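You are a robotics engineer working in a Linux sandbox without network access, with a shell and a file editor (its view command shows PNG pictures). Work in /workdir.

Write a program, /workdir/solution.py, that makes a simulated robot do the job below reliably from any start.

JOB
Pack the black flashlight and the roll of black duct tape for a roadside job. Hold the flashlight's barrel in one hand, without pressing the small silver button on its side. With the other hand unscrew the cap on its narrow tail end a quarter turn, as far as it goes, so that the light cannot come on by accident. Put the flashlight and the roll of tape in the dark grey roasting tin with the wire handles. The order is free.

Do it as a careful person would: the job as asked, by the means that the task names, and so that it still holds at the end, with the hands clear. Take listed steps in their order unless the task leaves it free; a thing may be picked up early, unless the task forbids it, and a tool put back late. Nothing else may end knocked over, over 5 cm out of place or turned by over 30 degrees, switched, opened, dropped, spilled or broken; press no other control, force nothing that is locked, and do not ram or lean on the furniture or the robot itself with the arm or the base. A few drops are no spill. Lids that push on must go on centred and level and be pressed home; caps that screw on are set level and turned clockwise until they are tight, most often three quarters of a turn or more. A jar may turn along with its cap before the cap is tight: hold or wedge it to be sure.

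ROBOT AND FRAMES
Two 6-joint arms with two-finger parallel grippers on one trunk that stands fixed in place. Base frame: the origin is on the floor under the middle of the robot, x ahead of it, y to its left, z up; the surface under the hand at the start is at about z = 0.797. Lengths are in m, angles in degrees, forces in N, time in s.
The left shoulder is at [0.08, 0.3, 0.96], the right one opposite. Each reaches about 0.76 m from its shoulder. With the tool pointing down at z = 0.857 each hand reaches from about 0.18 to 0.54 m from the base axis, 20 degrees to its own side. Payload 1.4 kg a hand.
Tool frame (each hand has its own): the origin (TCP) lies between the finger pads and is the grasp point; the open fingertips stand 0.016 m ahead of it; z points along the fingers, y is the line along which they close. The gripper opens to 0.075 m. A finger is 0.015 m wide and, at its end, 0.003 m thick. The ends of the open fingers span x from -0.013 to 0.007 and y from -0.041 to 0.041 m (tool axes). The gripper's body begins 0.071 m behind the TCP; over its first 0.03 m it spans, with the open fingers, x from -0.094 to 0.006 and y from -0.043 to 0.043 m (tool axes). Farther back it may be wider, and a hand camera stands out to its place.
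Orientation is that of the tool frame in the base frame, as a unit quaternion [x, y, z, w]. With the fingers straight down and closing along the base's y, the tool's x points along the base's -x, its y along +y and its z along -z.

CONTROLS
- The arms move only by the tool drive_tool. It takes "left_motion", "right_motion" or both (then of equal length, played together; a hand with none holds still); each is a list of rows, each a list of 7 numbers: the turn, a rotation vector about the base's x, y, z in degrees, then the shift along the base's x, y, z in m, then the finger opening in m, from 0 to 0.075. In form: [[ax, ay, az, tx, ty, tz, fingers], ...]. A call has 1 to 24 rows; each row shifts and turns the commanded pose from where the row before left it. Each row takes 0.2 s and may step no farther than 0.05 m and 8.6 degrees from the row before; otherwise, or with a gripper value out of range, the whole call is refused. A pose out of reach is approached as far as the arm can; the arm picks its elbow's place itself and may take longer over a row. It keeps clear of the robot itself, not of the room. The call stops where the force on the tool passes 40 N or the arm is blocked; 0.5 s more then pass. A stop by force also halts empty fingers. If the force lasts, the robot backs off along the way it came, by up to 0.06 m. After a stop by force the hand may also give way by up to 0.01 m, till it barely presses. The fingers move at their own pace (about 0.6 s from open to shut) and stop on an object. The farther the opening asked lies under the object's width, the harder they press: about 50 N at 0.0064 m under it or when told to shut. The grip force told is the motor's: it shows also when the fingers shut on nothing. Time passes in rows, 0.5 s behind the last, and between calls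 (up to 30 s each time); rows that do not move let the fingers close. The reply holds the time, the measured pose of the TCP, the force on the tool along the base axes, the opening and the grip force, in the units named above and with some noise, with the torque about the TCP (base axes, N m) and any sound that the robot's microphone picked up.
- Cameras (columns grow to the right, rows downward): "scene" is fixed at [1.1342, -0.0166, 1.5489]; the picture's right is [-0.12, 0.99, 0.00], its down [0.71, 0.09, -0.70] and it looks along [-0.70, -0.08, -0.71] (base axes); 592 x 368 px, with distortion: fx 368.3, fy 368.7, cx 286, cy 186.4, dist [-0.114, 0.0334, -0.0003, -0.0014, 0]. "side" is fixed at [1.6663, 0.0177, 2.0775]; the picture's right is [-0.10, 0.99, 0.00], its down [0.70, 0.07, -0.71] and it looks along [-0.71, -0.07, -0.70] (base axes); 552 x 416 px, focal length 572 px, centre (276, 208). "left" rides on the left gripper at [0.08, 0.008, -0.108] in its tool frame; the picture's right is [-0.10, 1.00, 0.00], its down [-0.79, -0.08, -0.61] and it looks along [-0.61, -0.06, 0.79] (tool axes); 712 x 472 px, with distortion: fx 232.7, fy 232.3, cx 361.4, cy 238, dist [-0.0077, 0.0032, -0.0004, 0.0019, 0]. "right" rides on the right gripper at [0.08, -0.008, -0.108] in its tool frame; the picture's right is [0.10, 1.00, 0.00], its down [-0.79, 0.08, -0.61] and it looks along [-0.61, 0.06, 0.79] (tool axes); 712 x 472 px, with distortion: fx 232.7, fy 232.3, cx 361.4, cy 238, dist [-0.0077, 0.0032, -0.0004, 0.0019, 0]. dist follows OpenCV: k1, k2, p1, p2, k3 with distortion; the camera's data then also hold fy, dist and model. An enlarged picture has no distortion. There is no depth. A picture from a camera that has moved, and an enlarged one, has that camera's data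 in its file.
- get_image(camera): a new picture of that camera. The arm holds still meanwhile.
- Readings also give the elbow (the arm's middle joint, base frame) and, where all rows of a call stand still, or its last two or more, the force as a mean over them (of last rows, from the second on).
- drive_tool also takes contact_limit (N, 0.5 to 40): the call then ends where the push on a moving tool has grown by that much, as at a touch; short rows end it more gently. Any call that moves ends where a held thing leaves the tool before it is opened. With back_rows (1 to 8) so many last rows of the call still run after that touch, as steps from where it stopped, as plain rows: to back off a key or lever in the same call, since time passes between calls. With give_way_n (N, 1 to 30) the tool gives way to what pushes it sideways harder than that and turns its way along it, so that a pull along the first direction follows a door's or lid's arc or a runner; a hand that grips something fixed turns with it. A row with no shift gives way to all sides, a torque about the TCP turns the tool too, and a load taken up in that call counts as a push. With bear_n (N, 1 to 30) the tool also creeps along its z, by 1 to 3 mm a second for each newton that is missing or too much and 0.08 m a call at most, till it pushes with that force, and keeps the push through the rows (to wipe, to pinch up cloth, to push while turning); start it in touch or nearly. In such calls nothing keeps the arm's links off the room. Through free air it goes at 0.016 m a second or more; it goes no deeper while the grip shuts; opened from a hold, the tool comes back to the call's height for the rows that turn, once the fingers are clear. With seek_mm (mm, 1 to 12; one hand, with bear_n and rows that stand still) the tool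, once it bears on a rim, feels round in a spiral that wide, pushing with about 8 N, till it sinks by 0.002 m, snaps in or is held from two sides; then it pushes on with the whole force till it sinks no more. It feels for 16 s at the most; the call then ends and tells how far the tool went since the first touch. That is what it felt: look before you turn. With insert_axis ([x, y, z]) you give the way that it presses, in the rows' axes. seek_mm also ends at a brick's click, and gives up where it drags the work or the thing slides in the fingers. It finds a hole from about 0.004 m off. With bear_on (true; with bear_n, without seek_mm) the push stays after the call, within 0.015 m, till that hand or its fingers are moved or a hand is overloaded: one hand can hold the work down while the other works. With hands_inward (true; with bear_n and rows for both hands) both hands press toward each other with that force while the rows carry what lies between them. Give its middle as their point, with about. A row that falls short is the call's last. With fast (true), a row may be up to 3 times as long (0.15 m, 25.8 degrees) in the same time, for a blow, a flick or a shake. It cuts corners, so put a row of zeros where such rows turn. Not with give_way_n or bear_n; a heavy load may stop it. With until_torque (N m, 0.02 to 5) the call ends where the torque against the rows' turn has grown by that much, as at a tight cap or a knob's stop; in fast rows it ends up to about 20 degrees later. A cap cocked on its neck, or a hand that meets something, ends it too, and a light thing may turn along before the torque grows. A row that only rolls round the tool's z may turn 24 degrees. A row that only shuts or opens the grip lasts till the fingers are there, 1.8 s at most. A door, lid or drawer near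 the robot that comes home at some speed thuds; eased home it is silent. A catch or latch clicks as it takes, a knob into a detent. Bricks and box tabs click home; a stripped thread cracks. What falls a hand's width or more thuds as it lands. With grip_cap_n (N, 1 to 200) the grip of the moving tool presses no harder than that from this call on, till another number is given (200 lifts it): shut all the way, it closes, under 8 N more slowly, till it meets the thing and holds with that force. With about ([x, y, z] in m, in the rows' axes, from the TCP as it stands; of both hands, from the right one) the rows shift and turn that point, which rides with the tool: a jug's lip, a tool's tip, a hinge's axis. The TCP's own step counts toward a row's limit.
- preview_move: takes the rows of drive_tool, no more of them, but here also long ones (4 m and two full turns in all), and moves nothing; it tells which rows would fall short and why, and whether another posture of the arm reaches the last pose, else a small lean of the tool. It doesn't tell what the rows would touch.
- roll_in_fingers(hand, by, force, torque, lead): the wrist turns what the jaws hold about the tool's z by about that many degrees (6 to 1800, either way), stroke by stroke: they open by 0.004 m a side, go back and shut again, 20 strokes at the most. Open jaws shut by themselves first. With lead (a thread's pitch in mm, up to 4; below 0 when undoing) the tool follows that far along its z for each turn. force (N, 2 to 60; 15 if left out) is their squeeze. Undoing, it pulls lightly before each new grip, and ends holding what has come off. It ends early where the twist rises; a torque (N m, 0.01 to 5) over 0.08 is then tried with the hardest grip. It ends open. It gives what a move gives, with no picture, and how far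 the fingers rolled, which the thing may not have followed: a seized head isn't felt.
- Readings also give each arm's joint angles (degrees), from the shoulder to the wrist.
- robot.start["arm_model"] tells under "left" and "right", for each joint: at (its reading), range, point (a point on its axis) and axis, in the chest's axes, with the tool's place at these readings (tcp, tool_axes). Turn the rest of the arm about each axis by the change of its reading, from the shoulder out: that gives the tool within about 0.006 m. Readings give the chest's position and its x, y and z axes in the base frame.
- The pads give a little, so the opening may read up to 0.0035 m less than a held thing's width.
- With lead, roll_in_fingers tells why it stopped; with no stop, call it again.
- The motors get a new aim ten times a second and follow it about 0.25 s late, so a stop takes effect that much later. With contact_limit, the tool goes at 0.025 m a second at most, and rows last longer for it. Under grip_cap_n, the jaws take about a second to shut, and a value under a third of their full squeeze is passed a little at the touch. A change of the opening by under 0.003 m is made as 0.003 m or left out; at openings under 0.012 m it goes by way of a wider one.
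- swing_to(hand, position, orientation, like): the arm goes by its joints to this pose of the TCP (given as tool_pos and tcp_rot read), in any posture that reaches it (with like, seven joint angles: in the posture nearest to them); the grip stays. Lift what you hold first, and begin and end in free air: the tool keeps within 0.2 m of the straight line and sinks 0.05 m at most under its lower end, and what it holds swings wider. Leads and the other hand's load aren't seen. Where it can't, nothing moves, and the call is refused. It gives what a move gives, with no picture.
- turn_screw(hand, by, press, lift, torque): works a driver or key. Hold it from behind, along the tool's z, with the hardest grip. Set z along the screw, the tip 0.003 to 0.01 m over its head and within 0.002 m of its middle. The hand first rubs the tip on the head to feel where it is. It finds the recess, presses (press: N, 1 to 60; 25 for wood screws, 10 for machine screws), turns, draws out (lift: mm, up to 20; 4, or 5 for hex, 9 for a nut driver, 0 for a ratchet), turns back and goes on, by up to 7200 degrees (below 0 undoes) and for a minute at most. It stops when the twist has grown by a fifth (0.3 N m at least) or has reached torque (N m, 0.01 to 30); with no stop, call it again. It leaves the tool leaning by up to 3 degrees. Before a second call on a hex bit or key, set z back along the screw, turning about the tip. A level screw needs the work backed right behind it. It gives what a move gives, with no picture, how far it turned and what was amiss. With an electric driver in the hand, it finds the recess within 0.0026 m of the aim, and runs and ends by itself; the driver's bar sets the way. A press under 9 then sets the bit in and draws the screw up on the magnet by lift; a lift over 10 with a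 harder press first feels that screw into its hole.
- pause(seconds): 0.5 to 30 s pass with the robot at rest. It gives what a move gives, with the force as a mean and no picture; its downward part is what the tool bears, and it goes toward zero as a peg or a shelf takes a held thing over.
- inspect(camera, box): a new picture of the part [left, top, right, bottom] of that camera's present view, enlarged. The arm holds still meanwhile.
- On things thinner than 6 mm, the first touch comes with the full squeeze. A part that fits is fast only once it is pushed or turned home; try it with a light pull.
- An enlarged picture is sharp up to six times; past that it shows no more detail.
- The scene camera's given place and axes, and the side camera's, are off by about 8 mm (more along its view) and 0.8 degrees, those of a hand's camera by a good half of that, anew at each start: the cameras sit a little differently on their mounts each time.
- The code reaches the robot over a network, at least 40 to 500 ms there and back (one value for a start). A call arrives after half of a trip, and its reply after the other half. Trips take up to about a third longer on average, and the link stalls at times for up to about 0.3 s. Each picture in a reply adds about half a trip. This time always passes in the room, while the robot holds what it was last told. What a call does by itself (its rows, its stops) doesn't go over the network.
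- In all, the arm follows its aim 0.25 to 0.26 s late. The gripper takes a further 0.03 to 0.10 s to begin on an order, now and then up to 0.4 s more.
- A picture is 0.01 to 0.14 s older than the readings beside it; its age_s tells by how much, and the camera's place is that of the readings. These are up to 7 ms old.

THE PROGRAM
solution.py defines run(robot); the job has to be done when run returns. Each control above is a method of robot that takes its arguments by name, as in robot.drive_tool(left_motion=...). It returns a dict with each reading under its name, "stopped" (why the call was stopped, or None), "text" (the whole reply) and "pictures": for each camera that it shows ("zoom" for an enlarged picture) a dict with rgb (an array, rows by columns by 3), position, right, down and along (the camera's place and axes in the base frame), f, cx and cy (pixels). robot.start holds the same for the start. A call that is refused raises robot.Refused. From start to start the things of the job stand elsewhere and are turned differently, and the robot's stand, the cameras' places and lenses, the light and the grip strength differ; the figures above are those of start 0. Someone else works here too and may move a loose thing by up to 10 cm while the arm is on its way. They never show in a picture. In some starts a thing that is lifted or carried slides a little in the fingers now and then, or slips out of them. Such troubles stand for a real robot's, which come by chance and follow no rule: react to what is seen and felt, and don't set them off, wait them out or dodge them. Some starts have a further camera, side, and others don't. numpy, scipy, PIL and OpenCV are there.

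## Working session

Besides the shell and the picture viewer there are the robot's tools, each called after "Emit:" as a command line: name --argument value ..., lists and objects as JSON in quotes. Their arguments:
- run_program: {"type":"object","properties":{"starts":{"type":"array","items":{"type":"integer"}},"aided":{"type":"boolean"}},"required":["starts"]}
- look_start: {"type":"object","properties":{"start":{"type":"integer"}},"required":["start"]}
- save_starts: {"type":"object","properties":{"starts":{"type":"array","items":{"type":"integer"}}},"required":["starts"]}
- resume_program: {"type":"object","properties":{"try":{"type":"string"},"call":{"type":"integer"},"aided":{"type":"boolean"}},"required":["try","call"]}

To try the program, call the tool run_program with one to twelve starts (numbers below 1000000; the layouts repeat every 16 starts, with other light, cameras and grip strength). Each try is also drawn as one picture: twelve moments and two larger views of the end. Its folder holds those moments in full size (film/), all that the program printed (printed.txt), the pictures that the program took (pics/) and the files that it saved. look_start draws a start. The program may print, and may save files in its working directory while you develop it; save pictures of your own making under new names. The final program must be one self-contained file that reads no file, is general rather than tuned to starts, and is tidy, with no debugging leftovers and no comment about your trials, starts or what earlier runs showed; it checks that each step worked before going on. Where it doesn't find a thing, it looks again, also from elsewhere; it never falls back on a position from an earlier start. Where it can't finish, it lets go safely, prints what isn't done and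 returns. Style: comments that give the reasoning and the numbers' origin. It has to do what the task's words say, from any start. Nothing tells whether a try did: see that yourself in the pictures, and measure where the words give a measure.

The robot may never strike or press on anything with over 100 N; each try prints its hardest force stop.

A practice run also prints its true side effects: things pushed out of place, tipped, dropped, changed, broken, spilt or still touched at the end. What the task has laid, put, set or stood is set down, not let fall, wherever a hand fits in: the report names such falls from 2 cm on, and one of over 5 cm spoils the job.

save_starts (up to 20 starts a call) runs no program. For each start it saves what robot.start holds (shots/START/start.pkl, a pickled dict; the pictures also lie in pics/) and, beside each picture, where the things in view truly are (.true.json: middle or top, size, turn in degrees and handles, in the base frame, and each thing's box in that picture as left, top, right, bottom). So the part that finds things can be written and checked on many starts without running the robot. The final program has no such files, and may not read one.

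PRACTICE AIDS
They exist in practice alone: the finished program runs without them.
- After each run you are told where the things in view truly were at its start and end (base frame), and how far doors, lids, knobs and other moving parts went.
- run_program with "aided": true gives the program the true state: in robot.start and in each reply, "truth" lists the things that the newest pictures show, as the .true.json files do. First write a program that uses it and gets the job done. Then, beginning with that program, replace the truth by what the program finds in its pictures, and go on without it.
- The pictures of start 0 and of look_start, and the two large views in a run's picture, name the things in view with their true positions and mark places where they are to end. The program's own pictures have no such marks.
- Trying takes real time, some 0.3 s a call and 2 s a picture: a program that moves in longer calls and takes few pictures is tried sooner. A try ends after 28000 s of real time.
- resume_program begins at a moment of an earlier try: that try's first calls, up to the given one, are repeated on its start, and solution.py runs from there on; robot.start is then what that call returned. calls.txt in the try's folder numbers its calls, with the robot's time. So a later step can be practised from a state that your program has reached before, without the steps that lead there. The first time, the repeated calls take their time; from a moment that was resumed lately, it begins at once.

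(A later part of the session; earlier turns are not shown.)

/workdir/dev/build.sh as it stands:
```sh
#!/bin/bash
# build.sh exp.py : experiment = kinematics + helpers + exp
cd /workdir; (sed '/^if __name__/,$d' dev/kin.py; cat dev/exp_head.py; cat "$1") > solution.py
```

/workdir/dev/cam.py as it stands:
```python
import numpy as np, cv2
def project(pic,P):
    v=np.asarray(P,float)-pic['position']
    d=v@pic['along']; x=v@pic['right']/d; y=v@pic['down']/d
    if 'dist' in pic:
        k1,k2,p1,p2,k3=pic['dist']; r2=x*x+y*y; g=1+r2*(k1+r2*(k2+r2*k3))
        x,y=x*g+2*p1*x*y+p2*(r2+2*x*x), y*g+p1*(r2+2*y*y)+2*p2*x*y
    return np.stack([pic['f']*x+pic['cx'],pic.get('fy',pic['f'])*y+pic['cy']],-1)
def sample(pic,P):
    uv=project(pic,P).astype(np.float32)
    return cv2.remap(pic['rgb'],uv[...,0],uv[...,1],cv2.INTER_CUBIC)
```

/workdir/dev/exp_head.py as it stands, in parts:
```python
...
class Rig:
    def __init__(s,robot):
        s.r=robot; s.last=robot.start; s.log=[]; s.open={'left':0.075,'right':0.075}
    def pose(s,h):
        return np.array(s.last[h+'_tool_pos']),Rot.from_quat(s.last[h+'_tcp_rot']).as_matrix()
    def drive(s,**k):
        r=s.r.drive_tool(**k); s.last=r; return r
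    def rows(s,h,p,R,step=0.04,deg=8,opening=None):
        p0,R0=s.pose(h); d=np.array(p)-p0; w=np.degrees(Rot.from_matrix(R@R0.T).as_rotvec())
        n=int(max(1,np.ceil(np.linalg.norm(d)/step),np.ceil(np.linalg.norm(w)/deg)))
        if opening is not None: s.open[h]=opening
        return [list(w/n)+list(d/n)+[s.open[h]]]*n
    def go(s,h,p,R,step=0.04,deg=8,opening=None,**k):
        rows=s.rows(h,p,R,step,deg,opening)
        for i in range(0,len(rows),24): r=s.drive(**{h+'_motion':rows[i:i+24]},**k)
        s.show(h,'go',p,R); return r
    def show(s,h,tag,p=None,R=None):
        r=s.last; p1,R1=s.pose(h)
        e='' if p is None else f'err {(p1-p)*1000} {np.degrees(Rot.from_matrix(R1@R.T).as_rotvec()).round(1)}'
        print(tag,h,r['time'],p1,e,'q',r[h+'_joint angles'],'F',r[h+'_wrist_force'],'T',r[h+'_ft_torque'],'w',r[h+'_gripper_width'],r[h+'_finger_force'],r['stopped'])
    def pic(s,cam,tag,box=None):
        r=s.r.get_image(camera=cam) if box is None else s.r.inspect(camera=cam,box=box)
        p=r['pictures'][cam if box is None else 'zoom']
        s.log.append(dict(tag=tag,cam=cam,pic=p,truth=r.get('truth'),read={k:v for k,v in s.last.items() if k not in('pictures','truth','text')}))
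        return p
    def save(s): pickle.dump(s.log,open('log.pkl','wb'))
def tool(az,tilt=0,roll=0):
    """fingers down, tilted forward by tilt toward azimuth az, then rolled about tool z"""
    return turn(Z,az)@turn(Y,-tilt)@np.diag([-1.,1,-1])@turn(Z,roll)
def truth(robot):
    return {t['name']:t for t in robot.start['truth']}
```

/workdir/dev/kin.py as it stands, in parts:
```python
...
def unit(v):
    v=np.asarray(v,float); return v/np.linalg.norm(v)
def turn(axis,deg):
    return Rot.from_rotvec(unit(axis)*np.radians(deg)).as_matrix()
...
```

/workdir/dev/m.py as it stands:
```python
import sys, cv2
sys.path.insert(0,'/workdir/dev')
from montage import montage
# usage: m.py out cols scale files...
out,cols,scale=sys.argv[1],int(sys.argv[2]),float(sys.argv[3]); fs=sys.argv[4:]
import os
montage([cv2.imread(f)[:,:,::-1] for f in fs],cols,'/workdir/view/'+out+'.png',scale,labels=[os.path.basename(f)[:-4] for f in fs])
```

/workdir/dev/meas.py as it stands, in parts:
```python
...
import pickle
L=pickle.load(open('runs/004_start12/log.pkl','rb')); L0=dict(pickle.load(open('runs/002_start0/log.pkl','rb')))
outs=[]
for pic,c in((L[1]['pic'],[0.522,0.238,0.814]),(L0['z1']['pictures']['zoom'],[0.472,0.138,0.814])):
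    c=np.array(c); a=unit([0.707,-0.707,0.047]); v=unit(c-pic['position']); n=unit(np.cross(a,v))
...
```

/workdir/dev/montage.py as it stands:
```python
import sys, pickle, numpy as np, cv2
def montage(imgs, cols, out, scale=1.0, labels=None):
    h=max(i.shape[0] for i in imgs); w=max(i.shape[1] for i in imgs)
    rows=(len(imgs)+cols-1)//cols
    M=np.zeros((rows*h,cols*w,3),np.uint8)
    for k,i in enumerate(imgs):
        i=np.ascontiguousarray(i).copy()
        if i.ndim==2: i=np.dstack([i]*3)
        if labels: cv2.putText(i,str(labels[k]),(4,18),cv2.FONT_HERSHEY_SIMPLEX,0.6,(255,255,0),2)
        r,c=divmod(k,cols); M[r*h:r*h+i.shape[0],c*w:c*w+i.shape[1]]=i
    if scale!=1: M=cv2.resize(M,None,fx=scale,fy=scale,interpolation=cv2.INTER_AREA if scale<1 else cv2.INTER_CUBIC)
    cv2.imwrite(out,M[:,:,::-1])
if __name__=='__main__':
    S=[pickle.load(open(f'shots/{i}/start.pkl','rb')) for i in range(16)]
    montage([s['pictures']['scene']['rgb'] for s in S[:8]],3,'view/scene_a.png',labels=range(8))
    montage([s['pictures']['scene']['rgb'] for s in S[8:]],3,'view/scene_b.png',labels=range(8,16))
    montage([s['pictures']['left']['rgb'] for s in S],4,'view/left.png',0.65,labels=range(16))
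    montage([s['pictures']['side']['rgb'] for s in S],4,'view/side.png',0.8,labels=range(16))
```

View /workdir/view/a.png

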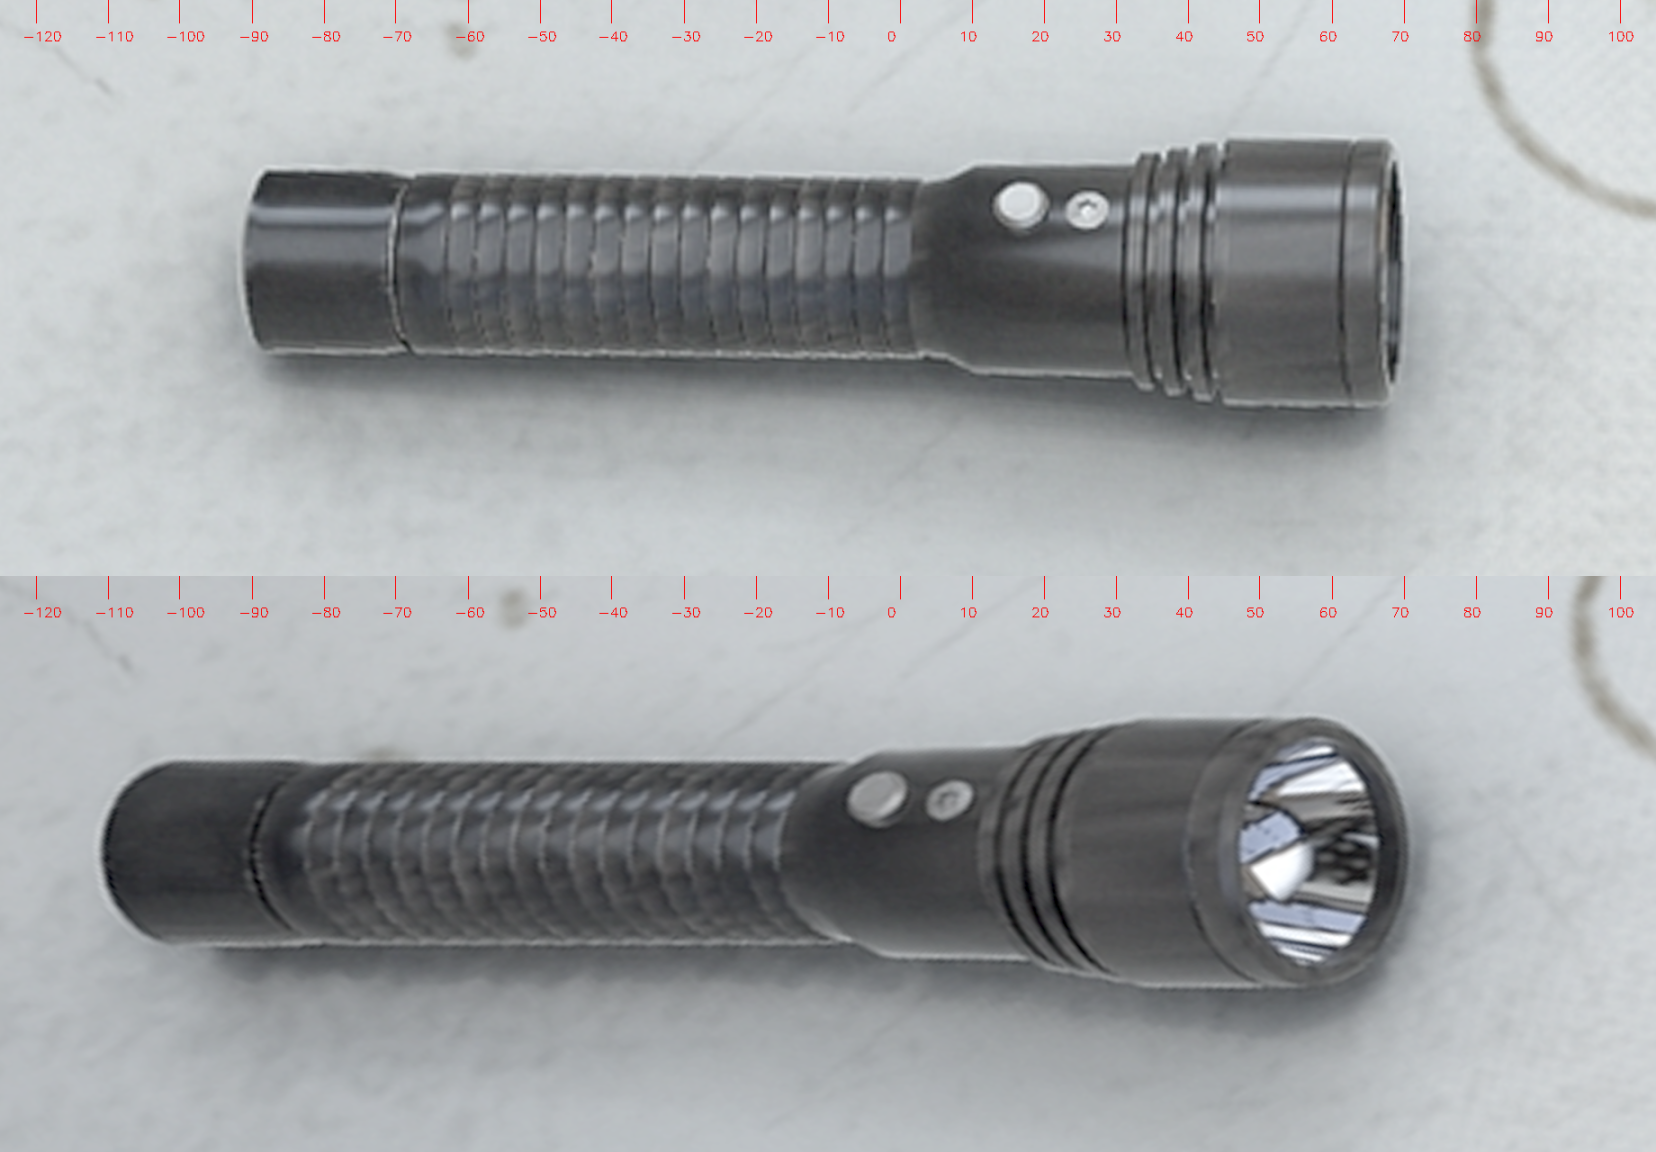

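```bash
cd /workdir; cat > dev/meas2.py <<'E'
import sys; sys.path.insert(0,'dev')
from cam import *; from kin import *; from montage import montage
import pickle
L=pickle.load(open('runs/004_start12/log.pkl','rb')); L0=dict(pickle.load(open('runs/002_start0/log.pkl','rb')))
outs=[]
def top(pic,c,yaw,z,hx,hy,res,gam=0.7):
    R=turn(Z,yaw); s,t=np.meshgrid(np.arange(-hx,hx,res),np.arange(hy,-hy,-res))
    im=sample(pic,np.array([c[0],c[1],z])+s[...,None]*R[:,0]+t[...,None]*R[:,1]); im=(255*(im/255.)**gam).astype(np.uint8)
    for k in range(-200,200,20):
        x=int((k/1000+hx)/res); cv2.line(im,(x,0),(x,12),(255,0,0),1); cv2.putText(im,str(k),(x-12,26),0,0.35,(255,0,0),1)
        y=int((hy-k/1000)/res); cv2.line(im,(0,y),(12,y),(255,0,0),1); cv2.putText(im,str(k),(14,y+4),0,0.35,(255,0,0),1)
    return im
outs=[top(L[3]['pic'],[0.521,-0.101],-179,0.847,0.2,0.13,0.0005),top(L0['z3']['pictures']['zoom'],[0.485,-0.226],76,0.847,0.2,0.13,0.0005),
top(L[3]['pic'],[0.521,-0.101],-179,0.799,0.2,0.13,0.0005),top(L0['z2']['pictures']['zoom'],[0.751,0.114],0,0.849,0.1,0.065,0.00025,1)]
montage(outs,2,'view/a.png',1)
E
python3 dev/meas2.py
```

```text
(no output)
```

View /workdir/view/a.png

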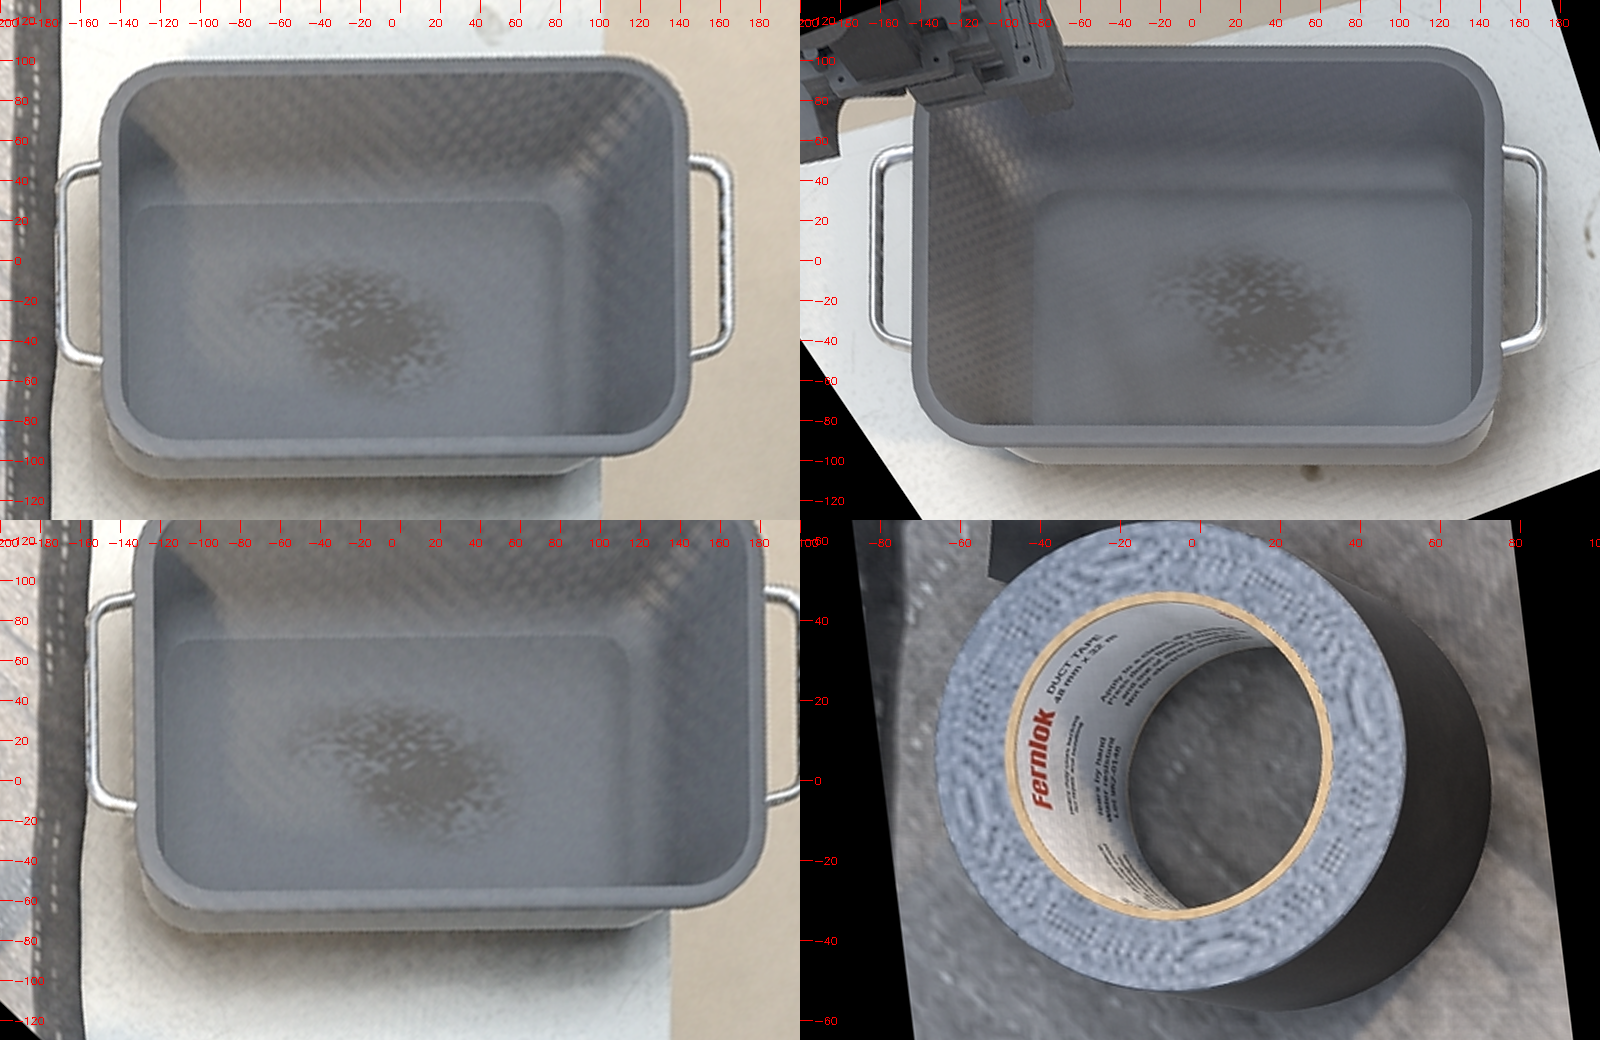

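```bash
cd /workdir; cat > dev/top.py <<'E'
import sys; sys.path.insert(0,'dev')
from cam import *; from kin import *; from montage import montage
import pickle
outs=[]
for i in range(16):
    s=pickle.load(open(f'shots/{i}/start.pkl','rb')); res=0.0025
    y,x=np.meshgrid(np.arange(0.6,-0.6,-res),np.arange(0.9,0.15,-res))
    im=sample(s['pictures']['scene'],np.stack([x,y,np.full_like(x,0.797)],-1))
    px=lambda x,y:(int((0.6-y)/res),int((0.9-x)/res))
    for yy,c in((0.3,(255,0,0)),(-0.3,(0,0,255))):
        for r in(0.47,0.6): cv2.circle(im,px(0.06,yy),int(r/res),c,1)
    outs.append(im)
montage(outs,4,'view/a.png',1,labels=range(16))
E
python3 dev/top.py
```

```text
(no output)
```

View /workdir/view/a.png

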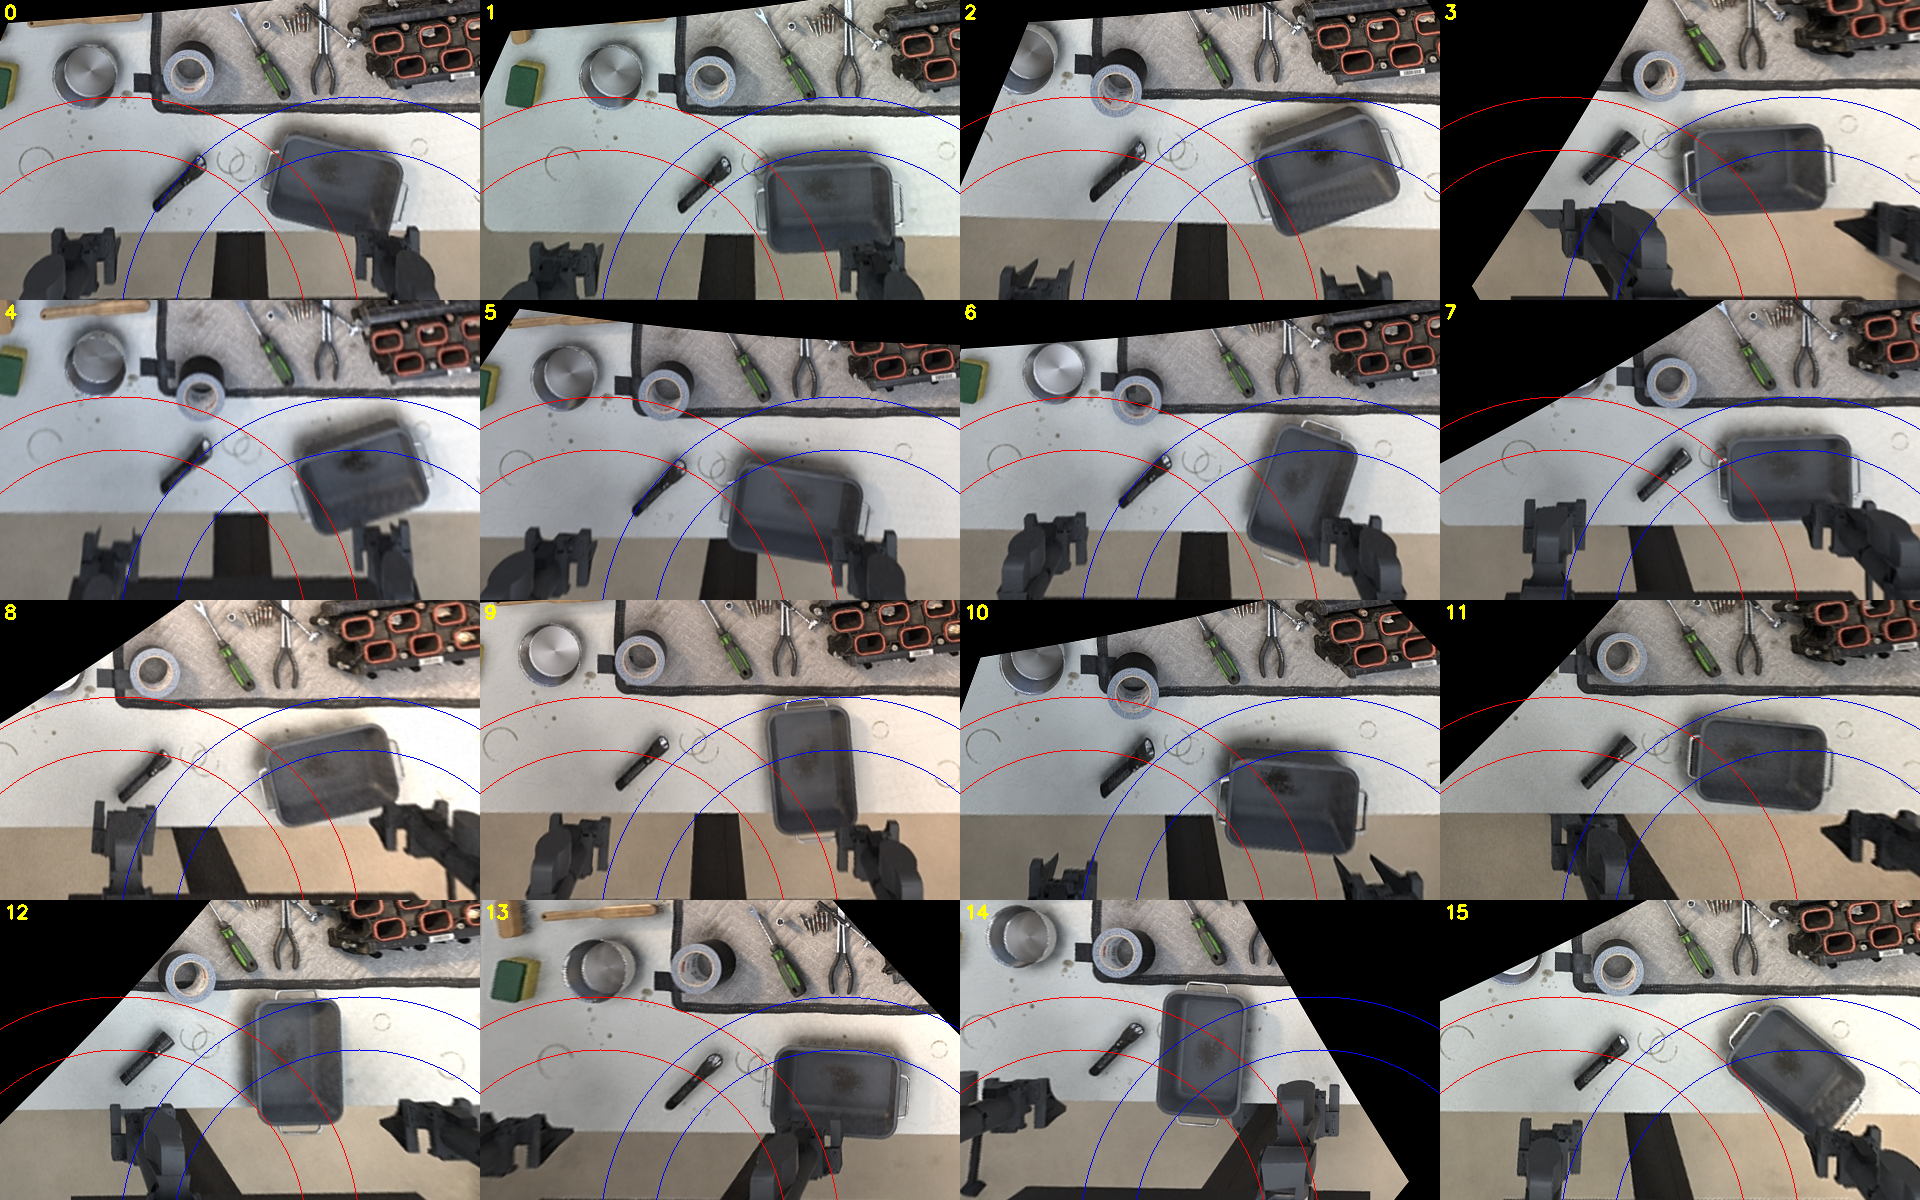

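```bash
cd /workdir; python3 - <<'E'
s=open('dev/exp_head.py').read()
s=s.replace("s.open={'left':0.075,'right':0.075}","s.open={'left':0.075,'right':0.075}; s.cmd={h:s.pose(h) for h in s.open}")
s=s.replace("        r=s.r.drive_tool(**k); s.last=r; return r","""        r=s.r.drive_tool(**k); s.last=r
        for h in s.open:
            if h+'_motion' in k:
                if r['stopped']: s.cmd[h]=s.pose(h); print('STOP',r['text'].splitlines()[-1]); continue
                p,R=s.cmd[h]
                for w in k[h+'_motion']: p=p+w[3:6]; R=Rot.from_rotvec(np.radians(w[:3])).as_matrix()@R
                s.cmd[h]=(p,R)
        return r""")
s=s.replace("p0,R0=s.pose(h); d=","p0,R0=s.cmd[h]; d=")
s=s.replace("    def show(","""    def fine(s,h,p,R,n=2,**k):
        s.go(h,p,R,**k)
        for i in range(n):
            p1,R1=s.pose(h); e=np.array(p)-p1
            if np.linalg.norm(e)<0.0012: break
            s.drive(**{h+'_motion':[[0,0,0]+list(np.clip(e*0.8,-0.01,0.01))+[s.open[h]]]}); s.show(h,'  fix',p,R)
    def grip(s,h,w,**k):
        s.open[h]=w; s.drive(**{h+'_motion':[[0,0,0,0,0,0,w]]},**k); s.show(h,'grip')
    def zoom(s,tag,P,half,cam='scene'):
        sp=s.r.start['pictures'][cam]; c=project(sp,np.array(P)); e=half*sp['f']/((np.array(P)-sp['position'])@sp['along']); H,W=sp['rgb'].shape[:2]
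        return s.pic(cam,tag,[int(max(0,c[0]-e*1.4)),int(max(0,c[1]-e)),int(min(W,c[0]+e*1.4)),int(min(H,c[1]+e))])
    def true(s,n):
        return {t['name']:t for t in s.last['truth']}.get(n)
    def held(s,h):
        p,R=s.pose(h); f=s.true('flashlight'); c=s.true('lockout tail cap')
        if f and c:
            a=unit(np.array(f['centre'])-c['pivot']); print('   in tool: centre',(R.T@(f['centre']-p)*1000).round(1),'axis',(R.T@a).round(3),'pivot',(R.T@(c['pivot']-p)*1000).round(1),'cap',c['now'])
        else: print('   not in truth')
    def show(""")
open('dev/exp_head.py','w').write(s)
s=open('dev/build.sh').read().replace("cat dev/exp_head.py;","cat dev/cam.py dev/exp_head.py;"); open('dev/build.sh','w').write(s)
E
cat > dev/e2.py <<'E'
def run(robot):
    g=Rig(robot); h='left'; T=truth(robot)
    g.go('right',[0.28,-0.55,1.0],tool(-50,10))
    f=np.array(T['flashlight']['centre']); a=np.array([0.707,-0.707,0]); p=f-0.022*a
    R=tool(-45,10)
    g.go(h,[p[0],p[1],0.89],R); g.pic(h,'above')
    g.fine(h,[p[0],p[1],0.83],R,opening=0.06); g.pic(h,'near')
    for i in range(12):
        g.drive(left_motion=[[0,0,0,0,0,-0.0025,0.06]]); g.show(h,'down',*g.cmd[h])
        if g.pose(h)[0][2]-g.cmd[h][0][2]>0.008: break
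    g.drive(left_motion=[[0,0,0,0,0,0.006,0.06]]); g.show(h,'up',*g.cmd[h]); g.pic(h,'low'); g.held(h)
    g.grip(h,0); g.pic(h,'shut'); g.held(h)
    g.go(h,[p[0],p[1],0.88],R); g.pic(h,'lifted'); g.held(h)
    def tl(z,x):
        z=unit(z); x=unit(np.array(x)-z*np.dot(x,z)); return np.array([x,np.cross(z,x),z]).T
    for P,RR in(([0.45,0.1,0.9],tool(0,0)),([0.45,0.1,0.9],tool(50,0)),([0.45,0.05,0.9],tl([0,-1,-1],[0,-1,1])),([0.45,0.05,0.9],tl([0.5,-0.7,-1],[0,-1,1])),([0.65,0.15,0.93],tool(-15,50)),([0.45,0.2,0.95],tool(-15,10))):
        g.go(h,P,RR); g.pic(h,'pose'); g.held(h)
    g.go(h,[0.48,0.12,0.93],tool(-40,15)); g.zoom('hand',[0.48,0.12,1.0],0.13)
    g.go(h,[0.48,0.12,0.93],tool(50,15)); g.zoom('hand2',[0.48,0.12,1.0],0.13)
    g.save()
E
dev/build.sh dev/e2.py
```

```text
(no output)
```

Emit:
run_program --starts '[10]' --aided true

```text
start 10: the program ran to its end; ended at 31 s after 35 calls; force stops 0; side effects: flashlight is still touched; picture: runs/005_start10/film.png
truly, at the start (base frame, m): flashlight middle [0.522, 0.188, 0.814], turned 45.0 degrees; lockout tail cap middle [0.466, 0.244, 0.81], turned to -0.0 degrees (shut 0.0, open 90.0); roasting tin middle [0.469, -0.183, 0.822], turned 85.0 degrees; duct tape roll middle [0.728, 0.177, 0.824], turned 100.0 degrees; flashlight button middle [0.535, 0.175, 0.831], slid to -0.0 (shut 0.0, open 0.002); near left captive bolt middle [0.792, -0.277, 0.847], slid to -0.0 (shut 0.0, open 0.01); near second captive bolt middle [0.784, -0.418, 0.842], slid to -0.0 (shut 0.0, open 0.01); steel parts dish middle [0.79, 0.41, 0.818], turned -90.0 degrees; rail bolt middle [0.82, -0.397, 0.853], turned -90.0 degrees; port gasket middle [0.831, -0.338, 0.869], turned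 -90.0 degrees
truly, at the end (base frame, m): flashlight middle [0.523, 0.115, 0.915], turned 88.0 degrees; lockout tail cap middle [0.443, 0.12, 0.909], turned to 0.0 degrees (shut 0.0, open 90.0); roasting tin middle [0.469, -0.183, 0.822], turned 85.0 degrees; duct tape roll middle [0.728, 0.177, 0.824], turned 100.0 degrees; flashlight button middle [0.54, 0.11, 0.932], slid to -0.0 (shut 0.0, open 0.002); trim clip tool middle [0.836, -0.002, 0.813], turned -90.0 degrees; steel parts dish middle [0.79, 0.41, 0.818], turned -90.0 degrees; 13 mm hex socket middle [0.907, -0.017, 0.813], turned 110.0 degrees
truly, parts that move: lockout tail cap turns from 0 (shut) to 90 (open) degrees: -0 at the start, -0 to -0 on the way, 0 at the end; flashlight button slides from 0 (shut) to 2 (open) mm: -0 at the start, -0 to -0 on the way, -0 at the end; near left captive bolt slides from 0 (shut) to 10 (open) mm: -0 at the start, -0 to -0 on the way, -0 at the end; near second captive bolt slides from 0 (shut) to 10 (open) mm: -0 at the start, -0 to -0 on the way, -0 at the end
74.0, 49.6, 84.7, -31.1] F [-4.2, 1.8, -0.2] T [-0.03, -0.08, 0.01] w 0.024 56.6 None
   in tool: centre [-21.9   4.2   8. ] axis [-0.992 -0.013  0.125] pivot [65.9  5.3 -3. ] cap 0.0
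go left 14.4 [0.5003 0.2053 0.8638] err [ -6.146   1.746 -16.2  ] [0.3 2.2 0.2] q [13.1, 46.4, 0.0, 65.1, 62.2, 84.7, -31.3] F [1.7, -1.0, -4.7] T [0.01, 0.01, 0.05] w 0.024 57.1 None
   in tool: centre [-23.    2.4   9.1] axis [-0.991 -0.012  0.132] pivot [64.6  3.5 -2.6] cap 0.0
go left 16.3 [0.4507 0.1013 0.8983] err [ 0.7  1.3 -1.7] [-0.2  0.1 -0.3] q [24.5, 51.3, 0.0, 49.4, 79.3, 89.8, 24.2] F [-9.5, 5.0, -4.2] T [-0.02, 0.0, -0.05] w 0.024 57.2 None
   in tool: centre [-29.3   7.9   9.2] axis [-0.99  -0.005  0.144] pivot [58.8  8.3 -3.6] cap 0.0
go left 18.4 [0.4479 0.1    0.8892] err [ -2.1   0.  -10.8] [ 0.8  1.4 -0.6] q [21.9, 44.0, 0.0, 64.4, 73.1, 90.2, 71.3] F [6.7, -2.8, -1.8] T [0.02, 0.03, -0.05] w 0.024 56.8 None
   in tool: centre [-32.3   3.6   9.1] axis [-0.993 -0.009  0.118] pivot [56.3  4.3 -1.4] cap 0.0
go left 20.6 [0.4496 0.051  0.8885] err [ -0.4   1.  -11.5] [1.8 0.8 0.1] q [14.8, 34.3, 0.0, 99.5, 33.3, 48.5, 110.1] F [5.2, -1.5, -2.0] T [0.08, -0.05, -0.01] w 0.024 56.7 None
   in tool: centre [-35.5  -1.8   5.7] axis [-0.997  0.022  0.08 ] pivot [53.4 -3.8 -1.4] cap 0.0
go left 21.7 [0.4476 0.0545 0.8873] err [ -2.4   4.5 -12.7] [ -4.3  11.2 -10.9] q [16.1, 28.0, 0.0, 108.9, 22.2, 54.7, 117.3] F [7.3, -0.2, -4.3] T [-0.1, 0.05, -0.08] w 0.024 56.9 None
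   in tool: centre [-38.3  -3.    6.4] axis [-0.997  0.021  0.077] pivot [49.9 -4.8 -0.4] cap 0.0
go left 25.9 [0.6423 0.1529 0.9061] err [ -7.7   2.9 -23.9] [12.4  6.4  9.6] q [18.5, 52.7, 0.0, 52.4, 34.9, 106.4, 2.2] F [8.4, -2.4, -1.3] T [-0.05, 0.15, -0.02] w 0.024 57.0 None
   in tool: centre [-16.9   4.4  17.6] axis [-0.989 -0.032  0.146] pivot [71.1  7.3  4.5] cap 0.0
go left 27.8 [0.4509 0.2023 0.9415] err [ 0.9  2.3 -8.5] [15.6  3.1  0.6] q [19.5, 38.7, 0.0, 62.1, 77.2, 104.5, 3.7] F [10.5, -4.2, 1.1] T [0.08, 0.06, 0.0] w 0.024 56.9 None
   in tool: centre [-25.7   4.5  11.2] axis [-0.989 -0.023  0.148] pivot [61.8  6.6 -1.9] cap 0.0
go left 29.3 [0.4769 0.1245 0.9269] err [-3.1  4.5 -3.1] [14.9 -4.1  2.4] q [28.4, 41.2, 0.0, 61.0, 66.4, 102.2, -12.2] F [-9.4, 4.9, -4.8] T [0.0, -0.01, 0.09] w 0.024 57.6 None
go left 31.1 [0.4951 0.1101 0.921 ] err [15.1 -9.9 -9. ] [ 10.3   7.2 -50.3] q [27.1, 56.9, 0.0, 33.6, 83.1, 106.3, 24.2] F [0.6, -1.1, -3.7] T [-0.31, -0.39, -0.02] w 0.024 57.1 None
```

```bash
cd /workdir; head -24 runs/005_start10/printed.txt | cut -c1-200; P=runs/005_start10/pics; python3 dev/m.py a 4 0.65 $(ls $P/*_left.png | tail -10) $P/*zoom.png
```

```text
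go right 2.2 [ 0.2788 -0.5483  0.9992] err [-1.2  1.7 -0.8] [-0.2  0.3 -0.2] q [-48.4, 13.5, 0.0, 84.1, 72.4, 90.7, 1.7] F [-4.7, 4.8, -4.4] T [-0.07, -0.01, 0.06] w 0.075 0.1 None
go left 3.9 [0.5062 0.2062 0.8928] err [-0.246  2.646  2.8  ] [-0.  -0.6  0.7] q [12.9, 43.7, 0.0, 63.1, 64.0, 84.9, -31.1] F [-11.6, 2.7, -2.2] T [0.02, -0.06, 0.07] w 0.075 0.2 None
go left 5.0 [0.5089 0.2049 0.837 ] err [2.454 1.346 7.   ] [-0.  -0.9  0.7] q [12.9, 46.4, 0.0, 71.2, 52.9, 84.9, -31.0] F [-1.8, 0.9, 2.5] T [0.06, -0.03, 0.08] w 0.06 0.0 None
  fix left 5.8 [0.5066 0.2052 0.8304] err [0.154 1.646 0.4  ] [-0.1 -0.8  0.7] q [13.0, 46.4, 0.0, 72.7, 51.5, 84.9, -31.0] F [3.7, -1.3, 2.4] T [0.01, 0.06, 0.0] w 0.06 0.0 None
  fix left 6.6 [0.5064 0.2037 0.8302] err [-0.046  0.146  0.2  ] [-0.1 -0.8  0.5] q [13.2, 46.5, 0.0, 72.8, 51.5, 84.9, -31.0] F [0.4, -0.9, 1.5] T [0.05, 0.01, 0.01] w 0.06 0.1 None
down left 7.4 [0.5067 0.2037 0.8285] err [2.3404 2.5396 6.92  ] [-0.1 -0.9  0.5] q [13.2, 46.5, 0.0, 73.0, 51.0, 84.9, -31.0] F [-1.8, 0.1, 2.3] T [0.01, 0.07, 0.0] w 0.06 0.0 None
down left 8.2 [0.5065 0.2033 0.8255] err [2.1404 2.1396 6.42  ] [-0.1 -0.9  0.4] q [13.2, 46.7, 0.0, 73.4, 50.5, 84.9, -31.0] F [-4.9, 0.9, 1.3] T [0.01, -0.01, 0.01] w 0.06 0.1 None
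down left 9.0 [0.5071 0.2025 0.8235] err [2.7404 1.3396 6.92  ] [-0.1 -1.   0.4] q [13.3, 46.9, 0.0, 73.5, 50.1, 84.9, -31.0] F [0.0, 0.1, 1.4] T [0.01, 0.05, 0.0] w 0.06 0.0 None
down left 9.7 [0.5059 0.2029 0.8201] err [1.5404 1.7396 6.02  ] [-0.1 -0.8  0.4] q [13.3, 47.1, 0.0, 73.9, 49.6, 84.9, -31.0] F [-5.8, 1.2, 0.7] T [0.01, 0.02, 0.01] w 0.06 0.0 None
down left 10.5 [0.5071 0.2026 0.8181] err [2.7404 1.4396 6.52  ] [-0.1 -1.   0.4] q [13.3, 47.3, 0.0, 74.0, 49.1, 84.9, -31.0] F [1.2, -0.2, 1.4] T [0.05, 0.03, -0.03] w 0.06 0.0 None
down left 11.3 [0.5067 0.2027 0.8173] err [2.3404 1.5396 8.22  ] [-0.1 -0.9  0.4] q [13.3, 47.4, 0.0, 74.0, 49.1, 84.9, -31.0] F [0.9, 0.4, 3.1] T [0.03, 0.0, 0.01] w 0.06 0.0 None
up left 12.0 [0.5068 0.2027 0.8179] err [2.4404 1.5396 2.82  ] [-0.1 -0.9  0.4] q [13.3, 47.3, 0.0, 74.0, 49.2, 84.9, -31.0] F [-0.4, -0.2, 0.0] T [0.02, -0.04, 0.01] w 0.06 0.3 None
   in tool: centre [-20.1   0.2   7.8] axis [-0.992 -0.007  0.129] pivot [67.   0.8 -3.6] cap -0.0
grip left 13.3 [0.5047 0.2022 0.8179]  q [13.3, 47.4, 0.0, 74.0, 49.6, 84.7, -31.1] F [-4.2, 1.8, -0.2] T [-0.03, -0.08, 0.01] w 0.024 56.6 None
   in tool: centre [-21.9   4.2   8. ] axis [-0.992 -0.013  0.125] pivot [65.9  5.3 -3. ] cap 0.0
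go left 14.4 [0.5003 0.2053 0.8638] err [ -6.146   1.746 -16.2  ] [0.3 2.2 0.2] q [13.1, 46.4, 0.0, 65.1, 62.2, 84.7, -31.3] F [1.7, -1.0, -4.7] T [0.01, 0.01, 0.05] w 0.024 57.1 None
   in tool: centre [-23.    2.4   9.1] axis [-0.991 -0.012  0.132] pivot [64.6  3.5 -2.6] cap 0.0
go left 16.3 [0.4507 0.1013 0.8983] err [ 0.7  1.3 -1.7] [-0.2  0.1 -0.3] q [24.5, 51.3, 0.0, 49.4, 79.3, 89.8, 24.2] F [-9.5, 5.0, -4.2] T [-0.02, 0.0, -0.05] w 0.024 57.2 None
   in tool: centre [-29.3   7.9   9.2] axis [-0.99  -0.005  0.144] pivot [58.8  8.3 -3.6] cap 0.0
go left 18.4 [0.4479 0.1    0.8892] err [ -2.1   0.  -10.8] [ 0.8  1.4 -0.6] q [21.9, 44.0, 0.0, 64.4, 73.1, 90.2, 71.3] F [6.7, -2.8, -1.8] T [0.02, 0.03, -0.05] w 0.024 56.8 None
   in tool: centre [-32.3   3.6   9.1] axis [-0.993 -0.009  0.118] pivot [56.3  4.3 -1.4] cap 0.0
go left 20.6 [0.4496 0.051  0.8885] err [ -0.4   1.  -11.5] [1.8 0.8 0.1] q [14.8, 34.3, 0.0, 99.5, 33.3, 48.5, 110.1] F [5.2, -1.5, -2.0] T [0.08, -0.05, -0.01] w 0.024 56.7 None
   in tool: centre [-35.5  -1.8   5.7] axis [-0.997  0.022  0.08 ] pivot [53.4 -3.8 -1.4] cap 0.0
go left 21.7 [0.4476 0.0545 0.8873] err [ -2.4   4.5 -12.7] [ -4.3  11.2 -10.9] q [16.1, 28.0, 0.0, 108.9, 22.2, 54.7, 117.3] F [7.3, -0.2, -4.3] T [-0.1, 0.05, -0.08] w 0.024 56.9 None
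```

View /workdir/view/a.png

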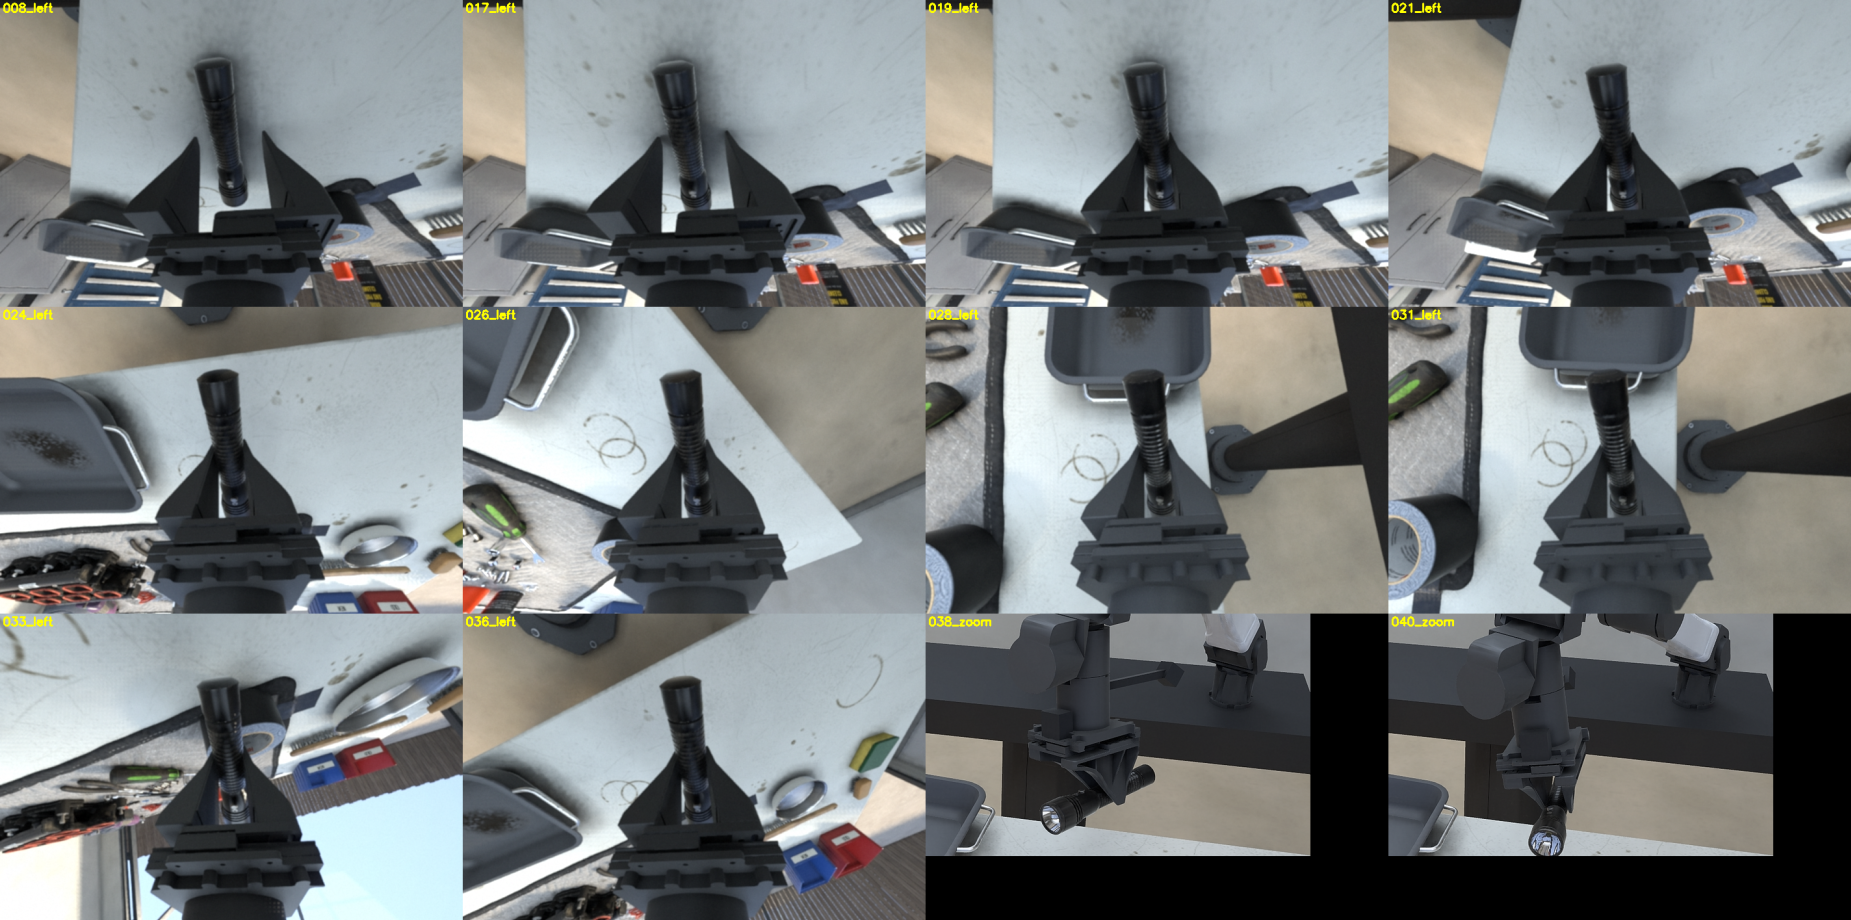

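```bash
cd /workdir; tail -5 runs/005_start10/calls.txt; python3 - <<'E'
s=open('dev/exp_head.py').read()
s=s.replace("        r=s.r.drive_tool(**k); s.last=r\n","""        r=s.r.drive_tool(**k); s.last=r
        extra=[l for l in r['text'].splitlines() if not l.startswith(('time','left_','right_','chest','left joints','right joints','stopped'))]
        if extra: print('EXTRA',extra)
""")
open('dev/exp_head.py','w').write(s)
E
cat > dev/e3.py <<'E'
def run(robot):
    g=Rig(robot); h='left'; g.open[h]=0
    g.show(h,'start')
    g.go(h,[0.48,0.12,0.93],tool(50,15)); print(g.last['text'])
    g.go(h,[0.48,0.12,0.93],tool(50,15))
    g.cmd[h]=g.pose(h)
    # side views of the hand
    g.go(h,[0.48,0.2,0.93],tool(-90,0)); g.zoom('hand',[0.48,0.22,1.0],0.11)
    g.go(h,[0.48,0.2,0.93],tool(-100,0)@turn(X,25)); g.zoom('hand',[0.48,0.22,1.0],0.11)
    g.go(h,[0.48,0.2,0.93],tool(-90,0)@turn(X,-25)); g.zoom('hand',[0.48,0.22,1.0],0.11)
    g.save()
E
dev/build.sh dev/e3.py
```

```text
31 27.9 s get_image
32 29.3 s drive_tool
33 29.3 s inspect
34 31.1 s drive_tool
35 31.2 s inspect
```

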